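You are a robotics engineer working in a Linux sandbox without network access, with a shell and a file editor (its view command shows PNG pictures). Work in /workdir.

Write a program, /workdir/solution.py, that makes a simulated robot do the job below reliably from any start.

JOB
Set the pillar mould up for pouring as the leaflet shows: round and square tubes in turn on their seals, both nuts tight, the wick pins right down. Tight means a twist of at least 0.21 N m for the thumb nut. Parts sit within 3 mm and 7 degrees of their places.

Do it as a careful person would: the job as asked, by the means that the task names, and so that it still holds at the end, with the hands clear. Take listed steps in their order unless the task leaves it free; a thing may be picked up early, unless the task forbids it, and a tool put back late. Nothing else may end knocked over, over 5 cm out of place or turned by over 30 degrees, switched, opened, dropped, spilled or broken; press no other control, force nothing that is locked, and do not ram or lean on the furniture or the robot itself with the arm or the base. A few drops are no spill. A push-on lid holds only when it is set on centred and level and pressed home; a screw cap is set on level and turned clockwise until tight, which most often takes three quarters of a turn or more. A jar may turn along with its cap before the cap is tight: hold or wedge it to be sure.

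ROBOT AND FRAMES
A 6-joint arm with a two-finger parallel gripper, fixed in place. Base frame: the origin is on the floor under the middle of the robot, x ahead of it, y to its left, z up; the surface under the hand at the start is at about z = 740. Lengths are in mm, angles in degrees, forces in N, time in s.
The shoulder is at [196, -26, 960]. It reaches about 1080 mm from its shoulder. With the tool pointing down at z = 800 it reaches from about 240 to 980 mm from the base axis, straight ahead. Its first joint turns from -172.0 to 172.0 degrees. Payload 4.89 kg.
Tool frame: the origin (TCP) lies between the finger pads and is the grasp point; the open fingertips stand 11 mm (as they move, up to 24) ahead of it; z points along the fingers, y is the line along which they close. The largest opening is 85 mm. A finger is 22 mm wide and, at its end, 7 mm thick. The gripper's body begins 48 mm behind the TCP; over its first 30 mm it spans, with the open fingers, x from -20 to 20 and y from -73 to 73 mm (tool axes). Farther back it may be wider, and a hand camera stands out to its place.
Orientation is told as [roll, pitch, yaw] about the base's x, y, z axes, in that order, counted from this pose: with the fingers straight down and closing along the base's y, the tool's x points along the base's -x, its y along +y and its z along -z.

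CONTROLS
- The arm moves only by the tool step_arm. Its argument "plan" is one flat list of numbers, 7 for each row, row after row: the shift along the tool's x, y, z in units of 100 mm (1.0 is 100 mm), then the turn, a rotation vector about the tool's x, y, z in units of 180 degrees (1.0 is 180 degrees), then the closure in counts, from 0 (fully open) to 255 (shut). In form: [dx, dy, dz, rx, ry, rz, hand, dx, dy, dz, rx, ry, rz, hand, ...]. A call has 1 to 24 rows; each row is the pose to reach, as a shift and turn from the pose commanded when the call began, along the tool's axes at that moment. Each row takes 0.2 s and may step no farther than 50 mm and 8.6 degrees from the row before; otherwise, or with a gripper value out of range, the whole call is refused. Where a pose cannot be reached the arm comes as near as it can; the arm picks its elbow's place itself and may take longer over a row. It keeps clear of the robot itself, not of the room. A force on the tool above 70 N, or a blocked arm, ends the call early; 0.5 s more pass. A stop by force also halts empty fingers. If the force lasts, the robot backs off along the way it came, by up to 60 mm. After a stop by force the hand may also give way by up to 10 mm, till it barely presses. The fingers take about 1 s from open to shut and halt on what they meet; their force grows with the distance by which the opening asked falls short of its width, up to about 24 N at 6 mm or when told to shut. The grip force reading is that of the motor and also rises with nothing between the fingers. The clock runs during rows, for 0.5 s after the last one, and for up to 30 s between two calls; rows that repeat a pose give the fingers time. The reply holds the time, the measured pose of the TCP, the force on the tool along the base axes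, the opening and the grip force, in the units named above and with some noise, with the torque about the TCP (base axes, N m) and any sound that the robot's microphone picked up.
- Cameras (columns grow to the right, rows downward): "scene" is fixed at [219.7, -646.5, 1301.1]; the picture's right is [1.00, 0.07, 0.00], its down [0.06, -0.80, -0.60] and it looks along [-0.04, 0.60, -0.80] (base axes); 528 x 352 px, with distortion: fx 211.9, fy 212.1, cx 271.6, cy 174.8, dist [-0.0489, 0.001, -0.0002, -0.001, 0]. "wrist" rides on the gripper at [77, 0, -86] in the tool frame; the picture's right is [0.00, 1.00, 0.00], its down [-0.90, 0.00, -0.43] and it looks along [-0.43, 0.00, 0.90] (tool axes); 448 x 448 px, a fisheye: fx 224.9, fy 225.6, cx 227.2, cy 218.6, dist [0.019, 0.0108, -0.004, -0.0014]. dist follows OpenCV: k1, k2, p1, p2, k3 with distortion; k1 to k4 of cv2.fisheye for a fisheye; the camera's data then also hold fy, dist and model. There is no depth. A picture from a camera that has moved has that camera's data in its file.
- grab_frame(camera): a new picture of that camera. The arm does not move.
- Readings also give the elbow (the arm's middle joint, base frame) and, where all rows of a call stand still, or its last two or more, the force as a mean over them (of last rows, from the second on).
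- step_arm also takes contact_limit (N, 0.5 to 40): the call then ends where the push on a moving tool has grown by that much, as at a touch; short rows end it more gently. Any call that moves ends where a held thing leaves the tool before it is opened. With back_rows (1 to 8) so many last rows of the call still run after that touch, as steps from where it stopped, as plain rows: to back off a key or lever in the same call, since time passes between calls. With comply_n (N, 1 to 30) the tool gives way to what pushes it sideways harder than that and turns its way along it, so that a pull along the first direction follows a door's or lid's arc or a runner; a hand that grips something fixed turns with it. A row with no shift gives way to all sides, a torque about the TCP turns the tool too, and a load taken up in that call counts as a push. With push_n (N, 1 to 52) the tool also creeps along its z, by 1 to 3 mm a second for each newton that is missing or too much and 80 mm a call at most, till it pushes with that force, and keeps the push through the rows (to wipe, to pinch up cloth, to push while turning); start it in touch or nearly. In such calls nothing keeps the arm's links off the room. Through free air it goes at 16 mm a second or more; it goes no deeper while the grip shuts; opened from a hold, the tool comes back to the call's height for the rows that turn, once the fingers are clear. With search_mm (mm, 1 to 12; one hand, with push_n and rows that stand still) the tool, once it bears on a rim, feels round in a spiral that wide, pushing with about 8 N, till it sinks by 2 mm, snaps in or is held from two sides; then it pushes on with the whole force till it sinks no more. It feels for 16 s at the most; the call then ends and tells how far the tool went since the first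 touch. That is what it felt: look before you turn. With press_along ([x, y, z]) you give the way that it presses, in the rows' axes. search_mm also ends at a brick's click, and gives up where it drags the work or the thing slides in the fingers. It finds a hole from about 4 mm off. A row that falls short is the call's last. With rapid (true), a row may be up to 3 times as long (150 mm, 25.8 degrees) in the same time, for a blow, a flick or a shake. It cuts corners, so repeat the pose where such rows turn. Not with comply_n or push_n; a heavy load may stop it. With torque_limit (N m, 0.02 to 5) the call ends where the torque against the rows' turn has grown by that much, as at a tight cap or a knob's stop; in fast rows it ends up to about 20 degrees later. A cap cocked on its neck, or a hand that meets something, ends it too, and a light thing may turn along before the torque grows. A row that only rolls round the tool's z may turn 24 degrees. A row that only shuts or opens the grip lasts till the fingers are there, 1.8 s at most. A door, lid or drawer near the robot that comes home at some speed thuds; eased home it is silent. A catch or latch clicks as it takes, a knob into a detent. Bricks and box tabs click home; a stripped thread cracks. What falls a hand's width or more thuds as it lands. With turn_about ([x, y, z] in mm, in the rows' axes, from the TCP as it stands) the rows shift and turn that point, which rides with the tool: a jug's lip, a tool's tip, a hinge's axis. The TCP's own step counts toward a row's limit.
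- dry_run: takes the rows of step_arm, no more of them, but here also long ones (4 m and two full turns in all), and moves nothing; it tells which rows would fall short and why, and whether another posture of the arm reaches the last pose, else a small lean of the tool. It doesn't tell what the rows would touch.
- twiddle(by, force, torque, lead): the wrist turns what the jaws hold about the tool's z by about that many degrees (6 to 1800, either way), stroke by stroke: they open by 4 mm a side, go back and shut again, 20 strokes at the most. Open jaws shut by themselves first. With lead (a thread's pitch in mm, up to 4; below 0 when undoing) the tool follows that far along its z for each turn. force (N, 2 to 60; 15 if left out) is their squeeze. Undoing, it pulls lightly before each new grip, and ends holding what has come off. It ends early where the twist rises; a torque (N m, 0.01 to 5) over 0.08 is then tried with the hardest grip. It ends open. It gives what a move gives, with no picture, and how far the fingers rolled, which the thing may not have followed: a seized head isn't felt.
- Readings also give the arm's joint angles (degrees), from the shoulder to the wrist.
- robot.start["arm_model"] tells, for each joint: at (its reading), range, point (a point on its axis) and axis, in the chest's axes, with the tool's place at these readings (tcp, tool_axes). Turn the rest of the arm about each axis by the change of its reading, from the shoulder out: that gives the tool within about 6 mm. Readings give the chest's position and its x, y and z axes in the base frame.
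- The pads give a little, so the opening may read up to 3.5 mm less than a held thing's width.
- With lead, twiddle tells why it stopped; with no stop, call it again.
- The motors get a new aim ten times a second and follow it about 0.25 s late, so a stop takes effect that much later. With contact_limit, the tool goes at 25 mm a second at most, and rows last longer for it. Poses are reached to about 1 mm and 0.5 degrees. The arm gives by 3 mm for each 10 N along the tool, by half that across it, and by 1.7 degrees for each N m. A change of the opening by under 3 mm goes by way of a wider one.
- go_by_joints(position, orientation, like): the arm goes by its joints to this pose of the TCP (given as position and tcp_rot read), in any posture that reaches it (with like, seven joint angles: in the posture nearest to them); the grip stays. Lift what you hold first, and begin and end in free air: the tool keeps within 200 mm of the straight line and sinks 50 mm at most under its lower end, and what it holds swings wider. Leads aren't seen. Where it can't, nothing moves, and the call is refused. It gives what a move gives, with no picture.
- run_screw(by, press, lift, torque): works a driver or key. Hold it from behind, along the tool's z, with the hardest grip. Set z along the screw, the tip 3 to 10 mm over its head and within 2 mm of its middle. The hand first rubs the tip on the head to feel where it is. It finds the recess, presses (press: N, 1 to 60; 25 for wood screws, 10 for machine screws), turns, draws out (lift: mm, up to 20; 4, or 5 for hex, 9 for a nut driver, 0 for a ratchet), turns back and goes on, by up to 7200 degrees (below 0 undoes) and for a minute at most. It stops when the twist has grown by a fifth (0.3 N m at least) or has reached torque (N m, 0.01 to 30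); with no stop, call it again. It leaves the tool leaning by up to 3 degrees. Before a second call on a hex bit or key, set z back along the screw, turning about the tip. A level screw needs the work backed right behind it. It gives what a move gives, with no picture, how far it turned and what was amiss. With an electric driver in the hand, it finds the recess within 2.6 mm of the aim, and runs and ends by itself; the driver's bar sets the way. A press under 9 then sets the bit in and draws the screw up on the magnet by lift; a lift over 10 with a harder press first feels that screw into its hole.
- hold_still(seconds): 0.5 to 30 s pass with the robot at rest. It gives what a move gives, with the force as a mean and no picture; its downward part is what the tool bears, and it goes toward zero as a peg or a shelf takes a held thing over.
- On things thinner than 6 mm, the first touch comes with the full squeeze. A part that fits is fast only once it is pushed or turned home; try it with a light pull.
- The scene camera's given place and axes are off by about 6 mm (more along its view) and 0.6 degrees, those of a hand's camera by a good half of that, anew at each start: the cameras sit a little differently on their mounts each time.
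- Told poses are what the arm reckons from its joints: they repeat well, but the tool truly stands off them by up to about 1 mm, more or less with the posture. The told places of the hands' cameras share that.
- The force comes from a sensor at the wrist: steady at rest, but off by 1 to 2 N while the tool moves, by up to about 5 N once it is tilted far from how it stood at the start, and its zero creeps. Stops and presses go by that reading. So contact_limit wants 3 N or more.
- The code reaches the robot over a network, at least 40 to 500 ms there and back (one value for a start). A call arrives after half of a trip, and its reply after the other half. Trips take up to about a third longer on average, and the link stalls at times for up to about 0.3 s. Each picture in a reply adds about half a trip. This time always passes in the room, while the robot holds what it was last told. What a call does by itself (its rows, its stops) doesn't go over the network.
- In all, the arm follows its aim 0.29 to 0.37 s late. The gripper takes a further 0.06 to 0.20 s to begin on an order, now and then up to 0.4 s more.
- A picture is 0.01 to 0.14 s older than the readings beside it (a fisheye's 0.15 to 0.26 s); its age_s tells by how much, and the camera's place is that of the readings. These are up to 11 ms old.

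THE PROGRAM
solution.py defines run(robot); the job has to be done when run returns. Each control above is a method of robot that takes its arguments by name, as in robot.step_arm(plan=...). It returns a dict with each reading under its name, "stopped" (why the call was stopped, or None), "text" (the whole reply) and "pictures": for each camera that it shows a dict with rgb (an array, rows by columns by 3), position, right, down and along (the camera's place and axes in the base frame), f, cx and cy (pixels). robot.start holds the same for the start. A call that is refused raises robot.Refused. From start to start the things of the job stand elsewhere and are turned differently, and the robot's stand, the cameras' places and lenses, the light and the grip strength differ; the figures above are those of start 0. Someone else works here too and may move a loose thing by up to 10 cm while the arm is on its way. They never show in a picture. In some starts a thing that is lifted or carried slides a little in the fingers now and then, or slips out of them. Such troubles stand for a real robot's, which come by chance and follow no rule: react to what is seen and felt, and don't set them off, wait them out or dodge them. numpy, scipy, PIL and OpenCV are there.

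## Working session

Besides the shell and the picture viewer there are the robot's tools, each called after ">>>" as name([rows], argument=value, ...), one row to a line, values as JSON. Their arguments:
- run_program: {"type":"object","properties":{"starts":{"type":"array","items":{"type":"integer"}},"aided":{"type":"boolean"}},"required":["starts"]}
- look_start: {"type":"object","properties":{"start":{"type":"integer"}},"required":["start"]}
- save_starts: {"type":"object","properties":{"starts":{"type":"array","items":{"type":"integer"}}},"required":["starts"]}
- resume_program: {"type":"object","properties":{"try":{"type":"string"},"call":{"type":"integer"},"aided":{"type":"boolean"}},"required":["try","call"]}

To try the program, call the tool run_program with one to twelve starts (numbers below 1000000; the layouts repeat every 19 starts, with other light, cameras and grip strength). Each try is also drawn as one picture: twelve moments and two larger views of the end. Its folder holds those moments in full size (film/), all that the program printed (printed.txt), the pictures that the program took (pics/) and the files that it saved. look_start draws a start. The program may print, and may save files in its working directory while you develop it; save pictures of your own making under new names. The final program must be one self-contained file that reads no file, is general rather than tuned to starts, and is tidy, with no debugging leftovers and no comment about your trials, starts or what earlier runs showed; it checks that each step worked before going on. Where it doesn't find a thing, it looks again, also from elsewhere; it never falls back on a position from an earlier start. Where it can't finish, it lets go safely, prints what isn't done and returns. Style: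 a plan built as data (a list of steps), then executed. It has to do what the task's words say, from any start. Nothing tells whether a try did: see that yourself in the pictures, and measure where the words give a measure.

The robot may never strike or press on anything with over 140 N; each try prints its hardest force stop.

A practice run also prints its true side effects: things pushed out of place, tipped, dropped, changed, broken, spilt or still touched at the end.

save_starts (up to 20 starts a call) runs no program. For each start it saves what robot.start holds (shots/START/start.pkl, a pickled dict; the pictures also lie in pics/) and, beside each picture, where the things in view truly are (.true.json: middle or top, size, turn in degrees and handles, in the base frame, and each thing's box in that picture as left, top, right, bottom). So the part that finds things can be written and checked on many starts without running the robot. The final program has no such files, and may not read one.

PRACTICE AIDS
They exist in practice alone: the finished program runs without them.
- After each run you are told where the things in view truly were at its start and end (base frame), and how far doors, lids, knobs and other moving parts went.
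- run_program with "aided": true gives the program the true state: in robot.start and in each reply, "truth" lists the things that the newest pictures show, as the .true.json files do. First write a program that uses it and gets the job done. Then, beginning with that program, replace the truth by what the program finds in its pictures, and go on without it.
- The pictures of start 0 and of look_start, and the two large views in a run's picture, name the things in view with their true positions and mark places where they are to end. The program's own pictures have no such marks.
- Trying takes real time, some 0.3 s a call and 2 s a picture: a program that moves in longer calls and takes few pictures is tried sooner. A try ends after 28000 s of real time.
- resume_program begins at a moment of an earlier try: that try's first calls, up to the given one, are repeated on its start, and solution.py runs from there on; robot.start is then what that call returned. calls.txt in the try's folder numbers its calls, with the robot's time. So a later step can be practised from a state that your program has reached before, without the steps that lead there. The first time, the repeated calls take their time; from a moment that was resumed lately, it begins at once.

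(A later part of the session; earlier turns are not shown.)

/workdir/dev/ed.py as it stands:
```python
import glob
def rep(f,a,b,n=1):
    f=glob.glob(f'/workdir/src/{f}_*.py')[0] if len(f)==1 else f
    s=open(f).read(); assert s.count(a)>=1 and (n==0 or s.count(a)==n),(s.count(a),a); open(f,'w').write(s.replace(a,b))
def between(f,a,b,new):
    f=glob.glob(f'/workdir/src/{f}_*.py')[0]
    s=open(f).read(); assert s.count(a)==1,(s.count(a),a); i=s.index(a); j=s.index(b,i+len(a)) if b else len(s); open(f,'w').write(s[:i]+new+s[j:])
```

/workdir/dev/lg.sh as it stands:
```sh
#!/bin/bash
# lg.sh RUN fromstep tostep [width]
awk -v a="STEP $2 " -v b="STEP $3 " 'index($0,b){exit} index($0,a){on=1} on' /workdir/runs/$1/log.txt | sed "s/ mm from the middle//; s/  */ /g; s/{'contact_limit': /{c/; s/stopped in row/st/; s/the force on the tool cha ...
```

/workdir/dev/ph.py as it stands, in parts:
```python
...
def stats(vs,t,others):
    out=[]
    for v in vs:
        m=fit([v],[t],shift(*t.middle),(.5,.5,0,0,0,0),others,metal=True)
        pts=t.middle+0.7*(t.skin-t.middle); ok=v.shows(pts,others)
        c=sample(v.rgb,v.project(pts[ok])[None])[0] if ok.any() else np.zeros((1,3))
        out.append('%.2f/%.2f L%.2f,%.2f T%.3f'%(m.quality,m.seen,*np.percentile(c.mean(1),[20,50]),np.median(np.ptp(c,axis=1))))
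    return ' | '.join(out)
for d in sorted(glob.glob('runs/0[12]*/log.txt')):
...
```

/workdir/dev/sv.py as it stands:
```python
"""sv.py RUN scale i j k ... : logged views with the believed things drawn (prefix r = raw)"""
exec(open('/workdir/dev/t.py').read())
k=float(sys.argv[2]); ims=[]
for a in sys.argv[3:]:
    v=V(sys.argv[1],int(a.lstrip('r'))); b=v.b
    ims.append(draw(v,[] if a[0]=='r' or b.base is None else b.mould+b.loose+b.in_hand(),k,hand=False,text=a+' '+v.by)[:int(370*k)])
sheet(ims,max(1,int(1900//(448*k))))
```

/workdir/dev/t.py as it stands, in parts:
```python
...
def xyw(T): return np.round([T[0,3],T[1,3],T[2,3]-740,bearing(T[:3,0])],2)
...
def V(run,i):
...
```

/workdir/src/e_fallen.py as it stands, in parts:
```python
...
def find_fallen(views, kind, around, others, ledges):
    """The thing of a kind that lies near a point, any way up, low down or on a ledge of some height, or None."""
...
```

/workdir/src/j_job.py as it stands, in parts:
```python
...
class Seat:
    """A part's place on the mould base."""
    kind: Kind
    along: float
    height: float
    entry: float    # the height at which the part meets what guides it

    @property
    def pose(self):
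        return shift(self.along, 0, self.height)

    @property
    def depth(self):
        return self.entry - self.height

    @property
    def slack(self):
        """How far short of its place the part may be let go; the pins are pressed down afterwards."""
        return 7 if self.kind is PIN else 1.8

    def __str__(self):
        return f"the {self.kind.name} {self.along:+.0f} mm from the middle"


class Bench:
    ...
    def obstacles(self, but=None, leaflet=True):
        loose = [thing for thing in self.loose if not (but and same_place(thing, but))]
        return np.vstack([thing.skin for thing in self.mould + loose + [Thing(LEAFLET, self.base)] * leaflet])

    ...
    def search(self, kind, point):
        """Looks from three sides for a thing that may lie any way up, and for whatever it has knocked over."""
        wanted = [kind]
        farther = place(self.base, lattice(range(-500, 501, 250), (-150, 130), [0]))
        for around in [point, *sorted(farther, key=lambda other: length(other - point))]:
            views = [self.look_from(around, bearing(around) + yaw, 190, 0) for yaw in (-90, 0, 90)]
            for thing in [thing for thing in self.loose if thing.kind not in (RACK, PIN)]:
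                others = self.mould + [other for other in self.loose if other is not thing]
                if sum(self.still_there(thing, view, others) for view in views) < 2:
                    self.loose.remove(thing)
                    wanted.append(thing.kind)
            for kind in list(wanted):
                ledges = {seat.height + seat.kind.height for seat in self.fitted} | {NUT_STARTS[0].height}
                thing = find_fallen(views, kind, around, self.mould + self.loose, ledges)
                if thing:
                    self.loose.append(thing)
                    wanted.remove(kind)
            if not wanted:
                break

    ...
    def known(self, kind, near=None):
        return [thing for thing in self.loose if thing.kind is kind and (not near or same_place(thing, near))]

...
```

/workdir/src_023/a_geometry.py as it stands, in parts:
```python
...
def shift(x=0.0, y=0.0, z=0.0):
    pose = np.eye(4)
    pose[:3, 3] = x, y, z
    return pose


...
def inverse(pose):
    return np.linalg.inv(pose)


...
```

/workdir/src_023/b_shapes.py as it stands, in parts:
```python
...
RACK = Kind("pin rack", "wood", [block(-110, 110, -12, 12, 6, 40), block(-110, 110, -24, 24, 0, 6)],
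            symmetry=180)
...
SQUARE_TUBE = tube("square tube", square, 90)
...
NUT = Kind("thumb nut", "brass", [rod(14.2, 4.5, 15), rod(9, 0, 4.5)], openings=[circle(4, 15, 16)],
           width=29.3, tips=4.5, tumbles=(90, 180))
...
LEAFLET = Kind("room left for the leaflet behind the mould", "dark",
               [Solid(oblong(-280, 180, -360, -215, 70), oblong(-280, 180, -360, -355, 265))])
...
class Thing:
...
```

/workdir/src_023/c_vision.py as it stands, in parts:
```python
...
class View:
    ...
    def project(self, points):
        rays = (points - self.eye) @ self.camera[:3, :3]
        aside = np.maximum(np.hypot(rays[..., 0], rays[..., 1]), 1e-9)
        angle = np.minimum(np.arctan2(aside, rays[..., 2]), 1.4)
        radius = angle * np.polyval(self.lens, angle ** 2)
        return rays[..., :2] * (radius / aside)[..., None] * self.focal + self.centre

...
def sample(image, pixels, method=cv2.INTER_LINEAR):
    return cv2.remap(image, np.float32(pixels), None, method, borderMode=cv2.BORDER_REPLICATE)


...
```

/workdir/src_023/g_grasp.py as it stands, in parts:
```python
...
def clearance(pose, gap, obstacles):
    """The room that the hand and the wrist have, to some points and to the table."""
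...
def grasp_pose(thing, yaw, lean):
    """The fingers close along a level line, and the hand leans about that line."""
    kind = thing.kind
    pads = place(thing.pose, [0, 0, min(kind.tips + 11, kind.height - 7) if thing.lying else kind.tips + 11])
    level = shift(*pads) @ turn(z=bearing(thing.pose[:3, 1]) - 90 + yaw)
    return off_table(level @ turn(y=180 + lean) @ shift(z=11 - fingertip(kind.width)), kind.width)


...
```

View /workdir/v/a.png

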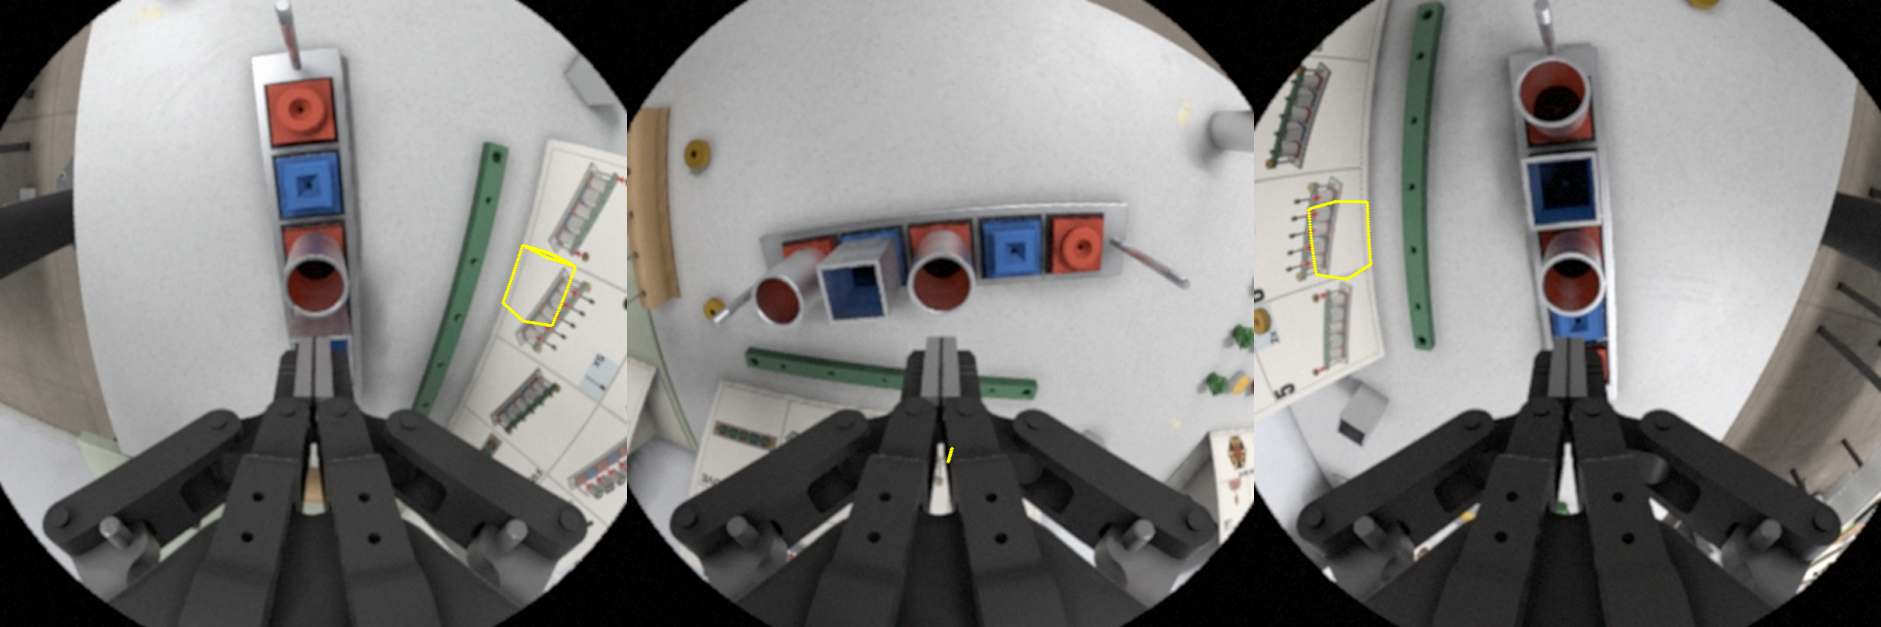

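```bash
cd /workdir && python3 - <<'E'
s=open('dev/ph.py').read()
a=s.index("        out.append("); b=s.index("    return ' | '")
s=s[:a]+'''        sp=np.abs(v.rgb-cv2.medianBlur(v.rgb,5)).max(axis=2); d=sample(sp,v.project(pts[ok])[None])[0] if ok.any() else np.zeros(1)
        out.append('%.2f T%.3f S%.3f,%.3f'%(ok.mean(),np.median(np.ptp(c,axis=1)),d.mean(),np.percentile(d,80)))
'''+s[b:]
open('dev/ph.py','w').write(s)
E
python3 dev/ph.py
```

```text
017_start19 33 round tube 0 1.00 T0.006 S0.012,0.018 | 1.00 T0.008 S0.018,0.021 | 1.00 T0.010 S0.026,0.027
017_start23 55 square tube 0 1.00 T0.005 S0.011,0.015 | 1.00 T0.008 S0.014,0.016 | 0.95 T0.007 S0.019,0.022
020_start10 46 round tube 90 1.00 T0.015 S0.005,0.008 | 1.00 T0.016 S0.005,0.008 | 1.00 T0.019 S0.005,0.008
020_start12 41 round tube 0 1.00 T0.010 S0.015,0.018 | 1.00 T0.009 S0.015,0.018 | 1.00 T0.011 S0.024,0.027
020_start12 50 square tube 0 1.00 T0.009 S0.016,0.020 | 1.00 T0.017 S0.017,0.022 | 1.00 T0.016 S0.018,0.021
020_start7 38 round tube 90 1.00 T0.026 S0.007,0.009 | 0.94 T0.021 S0.009,0.011 | 1.00 T0.021 S0.006,0.009
020_start7 62 round tube 90 1.00 T0.016 S0.006,0.009 | 1.00 T0.027 S0.006,0.010 | 1.00 T0.029 S0.005,0.008
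020_start8 41 round tube 0 1.00 T0.013 S0.015,0.018 | 1.00 T0.012 S0.018,0.022 | 1.00 T0.011 S0.029,0.031
021_start10 58 square tube 0 1.00 T0.006 S0.016,0.021 | 1.00 T0.006 S0.012,0.013 | 1.00 T0.009 S0.033,0.037
021_start14 57 round tube 0 1.00 T0.008 S0.010,0.011 | 1.00 T0.008 S0.013,0.016 | 1.00 T0.010 S0.019,0.029
021_start14 82 square tube 6 1.00 T0.022 S0.014,0.007 | 1.00 T0.031 S0.005,0.007 | 1.00 T0.033 S0.014,0.011
021_start15 49 round tube 0 1.00 T0.006 S0.010,0.011 | 1.00 T0.008 S0.011,0.013 | 1.00 T0.012 S0.021,0.030
023_start44 37 square tube 90 1.00 T0.023 S0.006,0.008 | 1.00 T0.023 S0.007,0.010 | 0.08 T0.009 S0.023,0.037
023_start44 45 square tube 90 1.00 T0.027 S0.007,0.009 | 1.00 T0.040 S0.006,0.008 | 1.00 T0.024 S0.007,0.009
023_start44 75 square tube 90 0.36 T0.430 S0.022,0.040 | 0.36 T0.412 S0.017,0.024 | 0.06 T0.523 S0.022,0.021
1.00 T0.047 S0.011,0.011 | 0.11 T0.014 S0.051,0.124 | 1.00 T0.051 S0.014,0.014
```

```bash
cd /workdir && python3 - <<'E'
exec(open('dev/ed.py').read())
rep('j','''    @property
    def holding(self):''','''    @property
    def leaflet(self):
        return Thing(LEAFLET, self.base)

    @property
    def holding(self):''')
rep('j','[Thing(LEAFLET, self.base)] * leaflet','[self.leaflet] * leaflet')
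rep('j','find_fallen(views, kind, around, self.mould + self.loose, ledges)','find_fallen(views, kind, around, self.mould + self.loose + [self.leaflet], ledges)')
E
python3 - <<'E'
exec(open('/workdir/dev/t.py').read())
vs=[V('023_start44',75+k) for k in range(3)]; b=vs[0].b
t=find_fallen(vs,SQUARE_TUBE,vs[1].hand.pose[:3,3],b.mould+b.loose+[b.leaflet],{35,92,113}); print(t and t.middle)
E
python3 dev/build.py && rm -rf src_024 && cp -r src src_024
```

```text
[ 806.4  -584.82  761.  ]
1682 lines
```

>>> run_program(starts=[46,47,48,49,50,51,63])

```text
start 46: the program ran to its end; ended at 1138 s after 442 calls; force stops 0; side effects: none; picture: runs/024_start46/film.png
truly, at the start (base frame, mm): mould base middle [661.0, -379.0, 800.0], turned -142.0 degrees; round mould seal middle [658.0, -168.0, 750.0], turned -136.0 degrees; round mould tube middle [755.0, -148.0, 772.0], turned -127.0 degrees; wick pin middle [362.0, -559.0, 799.0], turned -130.0 degrees; square mould seal middle [607.0, -244.0, 750.0], turned 159.0 degrees; square mould tube middle [818.0, -201.0, 772.0], turned -140.0 degrees; wick pin middle [394.0, -588.0, 799.0], turned -130.0 degrees; round mould seal middle [496.0, -368.0, 750.0], turned 3.0 degrees; round mould tube middle [908.0, -140.0, 772.0], turned 40.0 degrees; wick pin middle [431.0, -617.0, 799.0], turned -130.0 degrees; square mould seal middle [380.0, -449.0, 750.0], turned 35.0 degrees; square mould tube middle [1014.0, -286.0, 772.0], turned 81.0 degrees; wick pin middle [463.0, -646.0, 799.0], turned -130.0 degrees; round mould seal middle [519.0, -278.0, 750.0], turned 141.0 degrees; round mould tube middle [875.0, -259.0, 772.0], turned -113.0 degrees; wick pin middle [499.0, -674.0, 799.0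], turned -130.0 degrees
truly, at the end (base frame, mm): mould base middle [661.0, -379.0, 800.0], turned -142.0 degrees; round mould seal middle [752.0, -308.0, 764.0], turned -142.0 degrees; round mould tube middle [661.0, -379.0, 799.0], turned -149.0 degrees; wick pin middle [752.0, -308.0, 811.0], turned -127.0 degrees; square mould seal middle [615.0, -415.0, 764.0], turned 128.0 degrees; square mould tube middle [615.0, -415.0, 799.0], turned -142.0 degrees; wick pin middle [661.0, -379.0, 811.0], turned -127.0 degrees; round mould seal middle [661.0, -380.0, 764.0], turned 38.0 degrees; round mould tube middle [752.0, -308.0, 799.0], turned 18.0 degrees; wick pin middle [569.0, -451.0, 811.0], turned 158.0 degrees; square mould seal middle [706.0, -344.0, 764.0], turned 38.0 degrees; square mould tube middle [707.0, -344.0, 799.0], turned 128.0 degrees; wick pin middle [615.0, -415.0, 811.0], turned -127.0 degrees; round mould seal middle [569.0, -451.0, 764.0], turned 128.0 degrees; round mould tube middle [570.0, -451.0, 799.0], turned -120.0 degrees; wick pin middle [706.0, -343.0, 811.0], turned -127.0 degrees
The mould is set up.
sim 1137 real 1657 calls 442 views 86

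start 47: the program ran to its end; ended at 957 s after 428 calls; force stops 0; side effects: none; picture: runs/024_start47/film.png
truly, at the start (base frame, mm): mould base middle [667.0, -351.0, 800.0], turned -131.0 degrees; round mould seal middle [723.0, -93.0, 750.0], turned -18.0 degrees; round mould tube middle [779.0, 5.0, 772.0], turned -115.0 degrees; wick pin middle [374.0, -464.0, 799.0], turned -143.0 degrees; square mould seal middle [586.0, -244.0, 750.0], turned -173.0 degrees; square mould tube middle [818.0, -103.0, 772.0], turned -138.0 degrees; wick pin middle [399.0, -499.0, 799.0], turned -143.0 degrees; round mould seal middle [511.0, -297.0, 750.0], turned -15.0 degrees; round mould tube middle [864.0, -37.0, 772.0], turned -16.0 degrees; wick pin middle [428.0, -535.0, 799.0], turned -143.0 degrees; square mould seal middle [441.0, -345.0, 750.0], turned 162.0 degrees; square mould tube middle [931.0, -179.0, 772.0], turned -135.0 degrees; wick pin middle [453.0, -571.0, 799.0], turned -143.0 degrees; round mould seal middle [646.0, -162.0, 750.0], turned 155.0 degrees; round mould tube middle [842.0, -223.0, 772.0], turned -123.0 degrees; wick pin middle [482.0, -606.0, 799.0], turned -143.0 degrees
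truly, at the end (base frame, mm): mould base middle [667.0, -351.0, 800.0], turned -131.0 degrees; round mould seal middle [743.0, -264.0, 764.0], turned 49.0 degrees; round mould tube middle [743.0, -264.0, 799.0], turned -141.0 degrees; wick pin middle [743.0, -264.0, 811.0], turned -131.0 degrees; square mould seal middle [629.0, -395.0, 764.0], turned -131.0 degrees; square mould tube middle [629.0, -396.0, 799.0], turned -131.0 degrees; wick pin middle [667.0, -351.0, 811.0], turned -131.0 degrees; round mould seal middle [667.0, -351.0, 764.0], turned 49.0 degrees; round mould tube middle [666.0, -351.0, 799.0], turned -41.0 degrees; wick pin middle [591.0, -439.0, 811.0], turned 154.0 degrees; square mould seal middle [705.0, -308.0, 764.0], turned -131.0 degrees; square mould tube middle [705.0, -308.0, 799.0], turned -131.0 degrees; wick pin middle [629.0, -396.0, 811.0], turned -131.0 degrees; round mould seal middle [591.0, -439.0, 764.0], turned 139.0 degrees; round mould tube middle [592.0, -439.0, 799.0], turned -134.0 degrees; wick pin middle [705.0, -308.0, 811.0], turned -131.0 degrees
The mould is set up.
sim 957 real 1404 calls 428 views 83

start 48: the program ran to its end; ended at 539 s after 279 calls; force stops 0; side effects: none; picture: runs/024_start48/film.png
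truly, at the start (base frame, mm): mould base middle [694.0, -455.0, 800.0], turned -142.0 degrees; round mould seal middle [717.0, -257.0, 750.0], turned -143.0 degrees; round mould tube middle [886.0, -165.0, 772.0], turned -65.0 degrees; wick pin middle [441.0, -576.0, 799.0], turned -139.0 degrees; square mould seal middle [641.0, -214.0, 750.0], turned 109.0 degrees; square mould tube middle [825.0, -232.0, 772.0], turned -163.0 degrees; wick pin middle [468.0, -610.0, 799.0], turned -139.0 degrees; round mould seal middle [549.0, -344.0, 750.0], turned -102.0 degrees; round mould tube middle [950.0, -235.0, 772.0], turned 101.0 degrees; wick pin middle [499.0, -644.0, 799.0], turned -139.0 degrees; square mould seal middle [449.0, -402.0, 750.0], turned -56.0 degrees; square mould tube middle [1021.0, -294.0, 772.0], turned 91.0 degrees; wick pin middle [526.0, -678.0, 799.0], turned -139.0 degrees; round mould seal middle [642.0, -364.0, 750.0], turned 67.0 degrees; round mould tube middle [879.0, -285.0, 772.0], turned -20.0 degrees; clamp bar middle [784.0, -524.0, 747.0], turned 38.0 degrees
truly, at the end (base frame, mm): mould base middle [694.0, -456.0, 800.0], turned -142.0 degrees; round mould seal middle [786.0, -384.0, 764.0], turned -142.0 degrees; round mould tube middle [694.0, -456.0, 799.0], turned -87.0 degrees; wick pin middle [441.0, -576.0, 799.0], turned -139.0 degrees; square mould seal middle [740.0, -420.0, 764.0], turned 128.0 degrees; square mould tube middle [649.0, -491.0, 799.0], turned -142.0 degrees; wick pin middle [468.0, -610.0, 799.0], turned -139.0 degrees; round mould seal middle [694.0, -456.0, 764.0], turned -52.0 degrees; round mould tube middle [786.0, -385.0, 799.0], turned 79.0 degrees; wick pin middle [499.0, -644.0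, 799.0], turned -139.0 degrees; square mould seal middle [648.0, -491.0, 764.0], turned -52.0 degrees; square mould tube middle [740.0, -420.0, 799.0], turned 128.0 degrees; wick pin middle [526.0, -678.0, 799.0], turned -139.0 degrees; round mould seal middle [603.0, -528.0, 764.0], turned 38.0 degrees; round mould tube middle [603.0, -528.0, 799.0], turned 21.0 degrees; wick pin middle [557.0, -711.0, 799.0], turned -139.0 degrees
put the nuts on: the hand met something on its way to the thumb nut
put the nuts on: the hand met something on its way to the thumb nut
put the nuts on: the hand met something on its way to the thumb nut
put the nuts on: the hand met something on its way to the thumb nut
put the nuts on: the hand met something on its way to the thumb nut
put the nuts on: the hand met something on its way to the thumb nut
put the nuts on: the hand met something on its way to the thumb nut
Not done: put the nuts on; run the nuts down; tighten the nuts; check that the nuts are down; fit the wick pins; press the wick pins down; take the hand away
sim 538 real 697 calls 279 views 69

start 49: the program ran to its end; ended at 1137 s after 499 calls; force stops 0; side effects: none; picture: runs/024_start49/film.png
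truly, at the start (base frame, mm): mould base middle [751.0, -345.0, 800.0], turned -132.0 degrees; round mould seal middle [742.0, -205.0, 750.0], turned 127.0 degrees; round mould tube middle [918.0, -10.0, 772.0], turned 169.0 degrees; wick pin middle [531.0, -530.0, 799.0], turned -134.0 degrees; square mould seal middle [632.0, -163.0, 750.0], turned 96.0 degrees; square mould tube middle [792.0, -88.0, 772.0], turned -39.0 degrees; wick pin middle [561.0, -561.0, 799.0], turned -134.0 degrees; round mould seal middle [582.0, -294.0, 750.0], turned 122.0 degrees; round mould tube middle [889.0, -86.0, 772.0], turned -88.0 degrees; wick pin middle [596.0, -592.0, 799.0], turned -134.0 degrees; square mould seal middle [485.0, -322.0, 750.0], turned 28.0 degrees; square mould tube middle [1092.0, -185.0, 772.0], turned -133.0 degrees; wick pin middle [626.0, -624.0, 799.0], turned -134.0 degrees; round mould seal middle [646.0, -259.0, 750.0], turned -133.0 degrees; round mould tube middle [968.0, -168.0, 772.0], turned -3.0 degrees; wick pin middle [659.0, -654.0, 799.0], turned -134.0 degrees
truly, at the end (base frame, mm): mould base middle [751.0, -345.0, 800.0], turned -132.0 degrees; round mould seal middle [751.0, -345.0, 764.0], turned 138.0 degrees; round mould tube middle [751.0, -345.0, 799.0], turned 148.0 degrees; wick pin middle [712.0, -389.0, 811.0], turned -132.0 degrees; square mould seal middle [713.0, -389.0, 764.0], turned 139.0 degrees; square mould tube middle [713.0, -388.0, 799.0], turned -41.0 degrees; wick pin middle [674.0, -433.0, 811.0], turned 153.0 degrees; round mould seal middle [828.0, -258.0, 764.0], turned 48.0 degrees; round mould tube middle [674.0, -432.0, 799.0], turned -100.0 degrees; wick pin middle [751.0, -346.0, 811.0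], turned -132.0 degrees; square mould seal middle [790.0, -302.0, 764.0], turned 48.0 degrees; square mould tube middle [789.0, -302.0, 799.0], turned 139.0 degrees; wick pin middle [790.0, -302.0, 811.0], turned -131.0 degrees; round mould seal middle [674.0, -432.0, 764.0], turned -131.0 degrees; round mould tube middle [828.0, -259.0, 799.0], turned -44.0 degrees; wick pin middle [828.0, -259.0, 811.0], turned -132.0 degrees
fit the seals: the round seal is not between the fingers
fit the seals: stopped in row 24: the held thing left the tool; the commanded pose is now the measured one
The mould is set up.
sim 1137 real 1625 calls 499 views 104

start 50: the program ran to its end; ended at 974 s after 457 calls; force stops 0; side effects: none; picture: runs/024_start50/film.png
truly, at the start (base frame, mm): mould base middle [600.0, -450.0, 800.0], turned -127.0 degrees; round mould seal middle [556.0, -229.0, 750.0], turned 67.0 degrees; round mould tube middle [727.0, -165.0, 772.0], turned -141.0 degrees; wick pin middle [230.0, -574.0, 799.0], turned -124.0 degrees; square mould seal middle [476.0, -408.0, 750.0], turned -167.0 degrees; square mould tube middle [666.0, -242.0, 772.0], turned -123.0 degrees; wick pin middle [265.0, -600.0, 799.0], turned -124.0 degrees; round mould seal middle [404.0, -350.0, 750.0], turned -149.0 degrees; round mould tube middle [850.0, -252.0, 772.0], turned -80.0 degrees; wick pin middle [304.0, -624.0, 799.0], turned -124.0 degrees; square mould seal middle [397.0, -460.0, 750.0], turned -106.0 degrees; square mould tube middle [845.0, -413.0, 772.0], turned -84.0 degrees; wick pin middle [339.0, -650.0, 799.0], turned -124.0 degrees; round mould seal middle [448.0, -290.0, 750.0], turned -117.0 degrees; round mould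 tube middle [753.0, -234.0, 772.0], turned -139.0 degrees; wick pin middle [377.0, -674.0, 799.0], turned -124.0 degrees
truly, at the end (base frame, mm): mould base middle [600.0, -450.0, 800.0], turned -127.0 degrees; round mould seal middle [600.0, -450.0, 764.0], turned 53.0 degrees; round mould tube middle [599.0, -450.0, 799.0], turned -163.0 degrees; wick pin middle [670.0, -358.0, 811.0], turned -97.0 degrees; square mould seal middle [565.0, -496.0, 764.0], turned -127.0 degrees; square mould tube middle [564.0, -496.0, 799.0], turned -127.0 degrees; wick pin middle [635.0, -404.0, 811.0], turned -97.0 degrees; round mould seal middle [530.0, -542.0, 764.0], turned -127.0 degrees; round mould tube middle [670.0, -357.0, 799.0], turned -102.0 degrees; wick pin middle [600.0, -450.0, 811.0], turned -97.0 degrees; square mould seal middle [634.0, -404.0, 764.0], turned -37.0 degrees; square mould tube middle [634.0, -404.0, 799.0], turned -127.0 degrees; wick pin middle [565.0, -496.0, 811.0], turned -112.0 degrees; round mould seal middle [670.0, -357.0, 764.0], turned -127.0 degrees; round mould tube middle [529.0, -542.0, 799.0], turned -146.0 degrees; wick pin middle [529.0, -542.0, 811.0], turned -172.0 degrees
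fit the tubes: the square tube is not between the fingers
The mould is set up.
sim 974 real 1459 calls 457 views 93

start 51: the program ran to its end; ended at 1460 s after 478 calls; force stops 0; side effects: none; picture: runs/024_start51/film.png
truly, at the start (base frame, mm): mould base middle [490.0, -365.0, 800.0], turned -143.0 degrees; round mould seal middle [502.0, -84.0, 750.0], turned -132.0 degrees; round mould tube middle [652.0, 59.0, 772.0], turned -63.0 degrees; wick pin middle [216.0, -524.0, 799.0], turned -140.0 degrees; square mould seal middle [421.0, -198.0, 750.0], turned -62.0 degrees; square mould tube middle [616.0, -133.0, 772.0], turned -141.0 degrees; wick pin middle [242.0, -558.0, 799.0], turned -140.0 degrees; round mould seal middle [332.0, -244.0, 750.0], turned -161.0 degrees; round mould tube middle [693.0, -149.0, 772.0], turned -65.0 degrees; wick pin middle [274.0, -592.0, 799.0], turned -140.0 degrees; square mould seal middle [277.0, -316.0, 750.0], turned 176.0 degrees; square mould tube middle [733.0, -300.0, 772.0], turned -24.0 degrees; wick pin middle [301.0, -627.0, 799.0], turned -140.0 degrees; round mould seal middle [391.0, -299.0, 750.0], turned -155.0 degrees; round mould tube middle [656.0, -209.0, 772.0], turned -124.0 degrees; wick pin middle [331.0, -660.0, 799.0], turned -140.0 degrees
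truly, at the end (base frame, mm): mould base middle [490.0, -365.0, 800.0], turned -143.0 degrees; round mould seal middle [582.0, -295.0, 764.0], turned -143.0 degrees; round mould tube middle [582.0, -295.0, 799.0], turned -102.0 degrees; wick pin middle [490.0, -365.0, 811.0], turned -128.0 degrees; square mould seal middle [443.0, -400.0, 764.0], turned -53.0 degrees; square mould tube middle [536.0, -330.0, 799.0], turned -143.0 degrees; wick pin middle [397.0, -435.0, 811.0], turned 157.0 degrees; round mould seal middle [490.0, -364.0, 764.0], turned -143.0 degrees; round mould tube middle [490.0, -365.0, 799.0], turned -103.0 degrees; wick pin middle [443.0, -400.0, 811.0], turned -128.0 degrees; square mould seal middle [536.0, -330.0, 764.0], turned -53.0 degrees; square mould tube middle [443.0, -400.0, 799.0], turned -53.0 degrees; wick pin middle [536.0, -330.0, 811.0], turned -128.0 degrees; round mould seal middle [397.0, -434.0, 764.0], turned -143.0 degrees; round mould tube middle [397.0, -435.0, 799.0], turned -132.0 degrees; wick pin middle [582.0, -295.0, 811.0], turned -128.0 degrees
fit the seals: the hand met something on its way to the square seal
The mould is set up.
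sim 1460 real 2393 calls 478 views 85

start 63: the program ran to its end; ended at 1288 s after 497 calls; force stops 0; side effects: none; picture: runs/024_start63/film.png
truly, at the start (base frame, mm): mould base middle [635.0, -437.0, 800.0], turned -119.0 degrees; round mould seal middle [645.0, -237.0, 750.0], turned -112.0 degrees; round mould tube middle [679.0, -115.0, 772.0], turned -93.0 degrees; wick pin middle [332.0, -604.0, 799.0], turned -134.0 degrees; square mould seal middle [602.0, -293.0, 750.0], turned -135.0 degrees; square mould tube middle [753.0, -247.0, 772.0], turned -150.0 degrees; wick pin middle [362.0, -635.0, 799.0], turned -134.0 degrees; round mould seal middle [465.0, -434.0, 750.0], turned -40.0 degrees; round mould tube middle [778.0, -160.0, 772.0], turned -128.0 degrees; wick pin middle [397.0, -666.0, 799.0], turned -134.0 degrees; square mould seal middle [356.0, -461.0, 750.0], turned 74.0 degrees; square mould tube middle [972.0, -426.0, 772.0], turned -161.0 degrees; wick pin middle [427.0, -698.0, 799.0], turned -134.0 degrees; round mould seal middle [481.0, -311.0, 750.0], turned -27.0 degrees; round mould tube middle [832.0, -308.0, 772.0], turned 16.0 degrees; wick pin middle [460.0, -727.0, 799.0], turned -134.0 degrees
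truly, at the end (base frame, mm): mould base middle [634.0, -436.0, 800.0], turned -119.0 degrees; round mould seal middle [634.0, -437.0, 764.0], turned -119.0 degrees; round mould tube middle [691.0, -335.0, 799.0], turned -58.0 degrees; wick pin middle [692.0, -335.0, 811.0], turned -104.0 degrees; square mould seal middle [605.0, -487.0, 764.0], turned -119.0 degrees; square mould tube middle [663.0, -386.0, 799.0], turned 151.0 degrees; wick pin middle [634.0, -437.0, 811.0], turned -104.0 degrees; round mould seal middle [577.0, -538.0, 764.0], turned -30.0 degrees; round mould tube middle [634.0, -437.0, 799.0], turned -157.0 degrees; wick pin middle [577.0, -538.0, 811.0], turned -179.0 degrees; square mould seal middle [663.0, -386.0, 764.0], turned 151.0 degrees; square mould tube middle [606.0, -487.0, 799.0], turned 151.0 degrees; wick pin middle [606.0, -487.0, 811.0], turned -119.0 degrees; round mould seal middle [691.0, -335.0, 764.0], turned -29.0 degrees; round mould tube middle [577.0, -538.0, 799.0], turned 16.0 degrees; wick pin middle [662.0, -386.0, 811.0], turned -119.0 degrees
fit the tubes: the square tube is not between the fingers
fit the tubes: stopped in row 15: the held thing left the tool; the commanded pose is now the measured one
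fit the tubes: stopped in row 9: the held thing left the tool; the commanded pose is now the measured one
The mould is set up.
sim 1288 real 1770 calls 497 views 102
```

```bash
cd /workdir && dev/lg.sh 024_start48 13 99 200 | head -24; grep -B3 SETBACK runs/024_start51/log.txt | cut -c1-200; python3 dev/sv.py 024_start48 1.4 62 63 68
```

```text
 387.6 STEP 13 put the nuts on call 219 real 509
 392.7 v58 observe 0 0 0 0 0 2 1 5
 392.7 grasp thumb nut [ 628.6 -671.1 0. 0. ] lean 0 roll -28 open 45 merit -0.0 
 394.6 #224 {c7} [628.4, -670.8, 808.6] F [0.4, 0.0, 0.5] T [0.02, 0.07, 0.02] gap 44.8 j6 -28.7 
 398.9 #225 {c7} [628.9, -670.5, 768.3] F [0.4, -0.7, -0.2] T [0.11, 0.05, 0.01] gap 44.8 j6 -28.6 
 403.3 v59 picked [ 0.5 -0. 28.3 0.3 -0. ] 0.97/0.98 0.59/0.98 gap 29.3
 410.6 v60 hold [ 0.3 0.1 28.3 0.3 -0. ] 0.92/0.64 0.93/0.64 0.98/0.64 
 410.6 v60 mould [-0.1 -0.4 0. -0.3] 0.84/0.12 
 412.0 #232 {c6} [572.4, -551.2, 883.6] F [0.4, -0.5, -0.6] T [0.07, 0.09, 0.01] gap 29.3 j6 -95.2 
 414.5 #233 {c6} [572.3, -551.1, 882.0] F [0.4, -0.4, 0.3] T [0.04, 0.13, 0.01] gap 29.3 j6 -95.2 st 3: force
 415.7 let go at [-155.6 0.1 113.7]
 418.5 v61 sits True [ 0.5 0.1 0. -0. ] 0.88/0.98 
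 418.5 STEP 14 put the nuts on call 236 real 549
 421.3 #238 {} [512.4, -560.1, 902.1] F [1.6, -0.3, 1.6] T [0.19, 0.21, -0.12] gap 45.2 j6 13.9 
 425.2 v62 observe 0 0 0 0 0 1 1 5
 425.2 grasp thumb nut [ 514.7 -566.7 0. 0. ] lean 30 roll 14 open 45 merit -12.1 
 425.2 #240 {} [512.8, -561.0, 900.9] F [1.2, 0.6, 2.0] T [0.11, 0.17, -0.1] gap 45.2 j6 13.8 
 428.1 #241 {c7} [512.7, -561.1, 844.2] F [-0.2, 0.4, 2.5] T [0.14, 0.01, -0.01] gap 45.2 j6 13.8 st 8: force
 431.5 SETBACK the hand met something on its way to the thumb nut v62 1.00/0.97 [512.7, -561.1, 844.2]
 431.5 #242 {} [513.0, -560.7, 901.6] F [1.3, -0.4, 1.6] T [0.19, 0.18, -0.1] gap 45.2 j6 13.9 
 433.6 STEP 14 put the nuts on call 243 real 567
 433.6 #244 {} [515.2, -556.3, 897.9] F [3.0, 0.1, 2.3] T [0.31, 0.22, -0.37] gap 45.2 j6 -155.2 
 441.4 v63 observe 0 0 0 0 0 1 1 5
 441.4 grasp thumb nut [ 514.7 -566.6 0. 0. ] lean 54 roll -155 open 45 merit -23.0 
 128.7   grasp square seal [ 278.7 -316.     0.    -3.9] lean 0 roll -72 open 62 merit -0.0 
 130.5     #78 {'contact_limit': 7} [279.0, -316.1, 807.3] F [-0.2, 0.1, 0.4] T [0.0, -0.02, 0.0] gap 61.9 j6 -72.2 
 134.9     #79 {'contact_limit': 7} [279.0, -315.8, 779.2] F [-1.0, 1.0, 2.5] T [-0.08, -0.04, -0.03] gap 62.6 j6 -72.1 stopped in row 9: the force on the tool changed by as much as was asked; the com
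 137.4 SETBACK the hand met something on its way to the square seal v23 0.95/0.51 [279.0, -315.8, 779.2]
```

View /workdir/v/a.png

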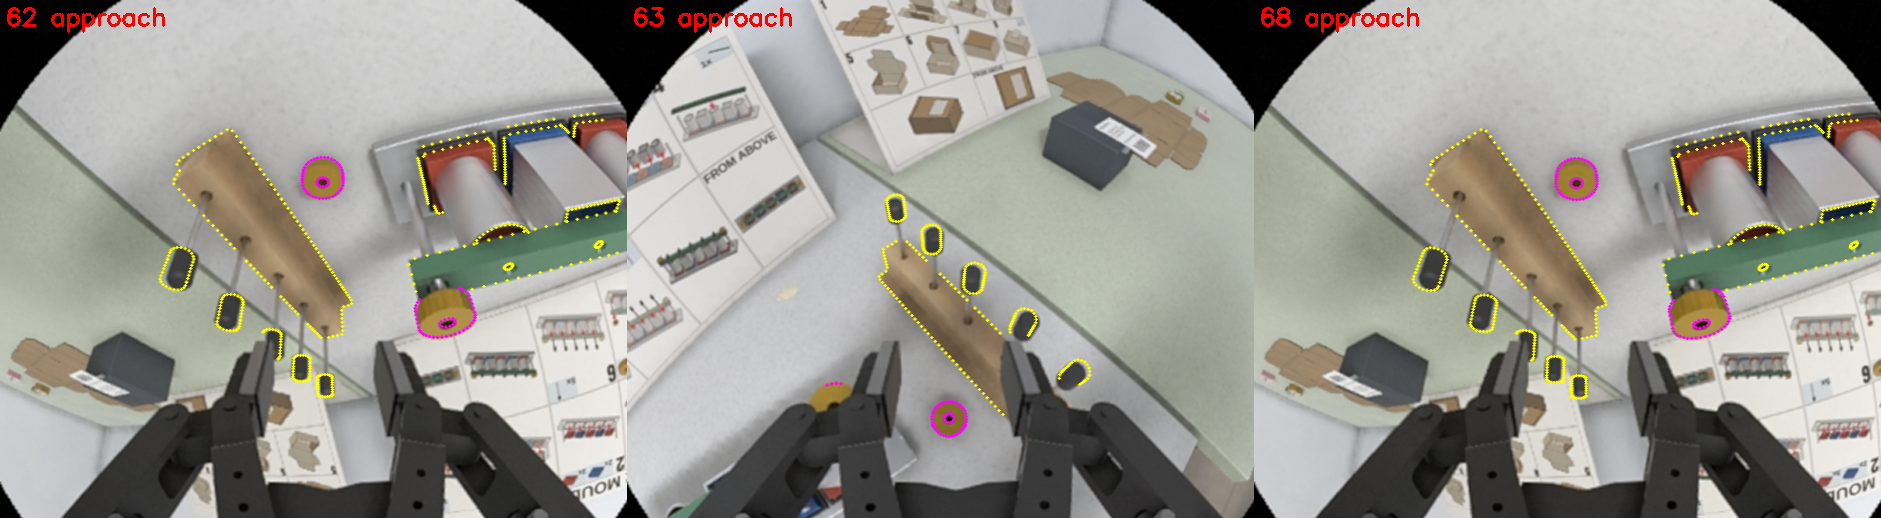

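```bash
cd /workdir && grep "SETBACK\|grasp thumb" runs/024_start48/log.txt | sed 's/the hand met.*nut//' | cut -c1-110; python3 - <<'E'
exec(open('/workdir/dev/t.py').read())
for i in range(62,69):
    v=V('024_start48',i); b=v.b; t=b.known(NUT)[0]; obs=b.obstacles(but=t); h=v.hand.pose
    print(i,[(z,round(clearance(shift(z=z-h[2,3])@h,round(b.arm.gap),obs))) for z in range(890,760,-12)])
v=V('024_start48',62); b=v.b; t=b.known(NUT)[0]; print(xyw(inverse(b.base)@t.pose),xyw(inverse(b.known(RACK)[0].pose)@t.pose))
for case in range(3):
    obs=b.obstacles(but=t); print('case',case)
    for lean in (0,10,-10,20,-20):
        print(lean,[round(min(clearance(shift(z=z)@grasp_pose(t,yaw,lean),37,obs) for z in range(0,110,10))) for yaw in range(0,360,15)])
    b.fitted.pop()
E
```

```text
 392.7   grasp thumb nut [ 628.6 -671.1    0.     0. ] lean 0 roll -28 open 45 merit -0.0 
 425.2   grasp thumb nut [ 514.7 -566.7    0.     0. ] lean 30 roll 14 open 45 merit -12.1 
 431.5 SETBACK  v62 1.00/0.97 [512.7, -561.1, 844.2]
 441.4   grasp thumb nut [ 514.7 -566.6    0.     0. ] lean 54 roll -155 open 45 merit -23.0 
 448.5 SETBACK  v63 1.00/0.60 [515.0, -556.1, 853.0]
 458.5   grasp thumb nut [ 514.9 -566.6    0.     0. ] lean 30 roll 14 open 45 merit -32.2 
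 466.0 SETBACK  v64 1.00/0.97 [513.0, -560.7, 844.3]
 475.9   grasp thumb nut [ 514.5 -566.4    0.     0. ] lean 54 roll -155 open 45 merit -43.1 
 483.2 SETBACK  v65 1.00/0.60 [515.0, -555.8, 853.3]
 493.3   grasp thumb nut [ 514.5 -566.6    0.     0. ] lean 30 roll 14 open 45 merit -52.0 
 501.2 SETBACK  v66 0.99/0.97 [513.1, -560.7, 844.1]
 511.1   grasp thumb nut [ 514.7 -566.7    0.     0. ] lean 54 roll -155 open 45 merit -63.0 
 518.5 SETBACK  v67 1.00/0.63 [514.9, -556.2, 852.7]
 528.6   grasp thumb nut [ 514.4 -566.8    0.     0. ] lean 30 roll 14 open 45 merit -72.1 
 536.5 SETBACK  v68 1.00/0.97 [513.2, -560.7, 844.5]
62 [(890, 15), (878, 13), (866, 11), (854, 5), (842, -3), (830, -3), (818, -1), (806, 0), (794, 2), (782, 4), (770, 5)]
63 [(890, 9), (878, 8), (866, 3), (854, -2), (842, -5), (830, -3), (818, -1), (806, 0), (794, 3), (782, 3), (770, 4)]
64 [(890, 14), (878, 12), (866, 10), (854, 4), (842, -3), (830, -4), (818, -2), (806, 0), (794, 1), (782, 3), (770, 4)]
65 [(890, 10), (878, 8), (866, 4), (854, -2), (842, -4), (830, -3), (818, -1), (806, 0), (794, 3), (782, 4), (770, 4)]
66 [(890, 14), (878, 12), (866, 10), (854, 4), (842, -3), (830, -3), (818, -2), (806, 0), (794, 1), (782, 4), (770, 4)]
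67 [(890, 10), (878, 8), (866, 4), (854, -1), (842, -4), (830, -3), (818, -1), (806, 0), (794, 3), (782, 4), (770, 4)]
68 [(890, 14), (878, 12), (866, 11), (854, 4), (842, -3), (830, -4), (818, -2), (806, -1), (794, 1), (782, 3), (770, 4)]
[-210.04   23.84 -740.    -37.99] [  49.01  -63.6  -740.   -130.53]
case 0
0 [-11, -12, -10, -2, -2, -7, -17, -19, -16, -10, -9, -7, -20, -20, -20, -6, -1, -7, -17, -19, -16, -10, -9, -2]
10 [-17, -16, -15, -10, -10, -20, -19, -16, -4, -9, -13, -11, -11, -10, -11, -11, -6, -4, -7, -16, -20, -19, -9, -10]
-10 [-15, -15, -10, -13, -9, -16, -12, -16, -20, -19, -9, -10, -13, -15, -13, -10, -10, -20, -19, -16, -4, -9, -13, -11]
20 [-31, -31, -31, -22, -20, -20, -17, -7, -4, -11, -11, -19, -13, -14, -13, -15, -12, -13, -14, -18, -19, -20, -20, -23]
-20 [-13, -8, -13, -15, -12, -13, -16, -18, -19, -20, -20, -23, -31, -31, -31, -22, -20, -20, -17, -7, -4, -11, -11, -19]
case 1
0 [-3, -2, -3, -2, -2, -7, -16, -19, -13, -10, -9, 2, -11, -12, -10, 0, -1, -7, -16, -19, -13, -10, -9, 1]
10 [-6, -15, -6, -3, -10, -18, -19, -12, -4, -9, -13, -11, -6, -6, -8, -11, -6, -4, -7, -16, -19, -17, -8, -4]
-10 [-15, -15, -10, -13, -9, -16, -12, -16, -19, -17, -8, -1, -8, -14, -13, -3, -10, -18, -19, -12, -4, -9, -13, -11]
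20 [-19, -22, -18, -15, -20, -20, -14, -4, -4, -11, -11, -19, -13, -14, -13, -15, -12, -13, -14, -18, -19, -20, -20, -15]
-20 [-13, -8, -13, -15, -12, -13, -16, -18, -19, -20, -20, -15, -19, -22, -21, -15, -20, -20, -14, -4, -4, -11, -11, -19]
case 2
0 [-3, -2, -3, -2, -2, -2, -9, -12, -9, -10, -9, 3, -11, -12, -10, 0, -1, 3, -9, -12, -9, -10, -9, 1]
10 [-6, -15, -5, 3, -1, -12, -14, -8, -4, -9, -13, -11, -6, -6, -8, -11, -6, -4, -2, -12, -14, -10, 0, 2]
-10 [-15, -15, -10, -13, -9, -16, -12, -12, -14, -10, 0, 2, -4, -5, -3, -1, -1, -12, -14, -8, -4, -9, -13, -11]
20 [-19, -22, -18, -9, -14, -19, -10, 1, -4, -11, -11, -19, -13, -14, -13, -15, -12, -13, -14, -18, -11, -20, -13, -10]
-20 [-13, -8, -13, -15, -12, -13, -16, -18, -11, -20, -13, -10, -19, -22, -18, -9, -14, -19, -10, 1, -4, -11, -11, -19]
```

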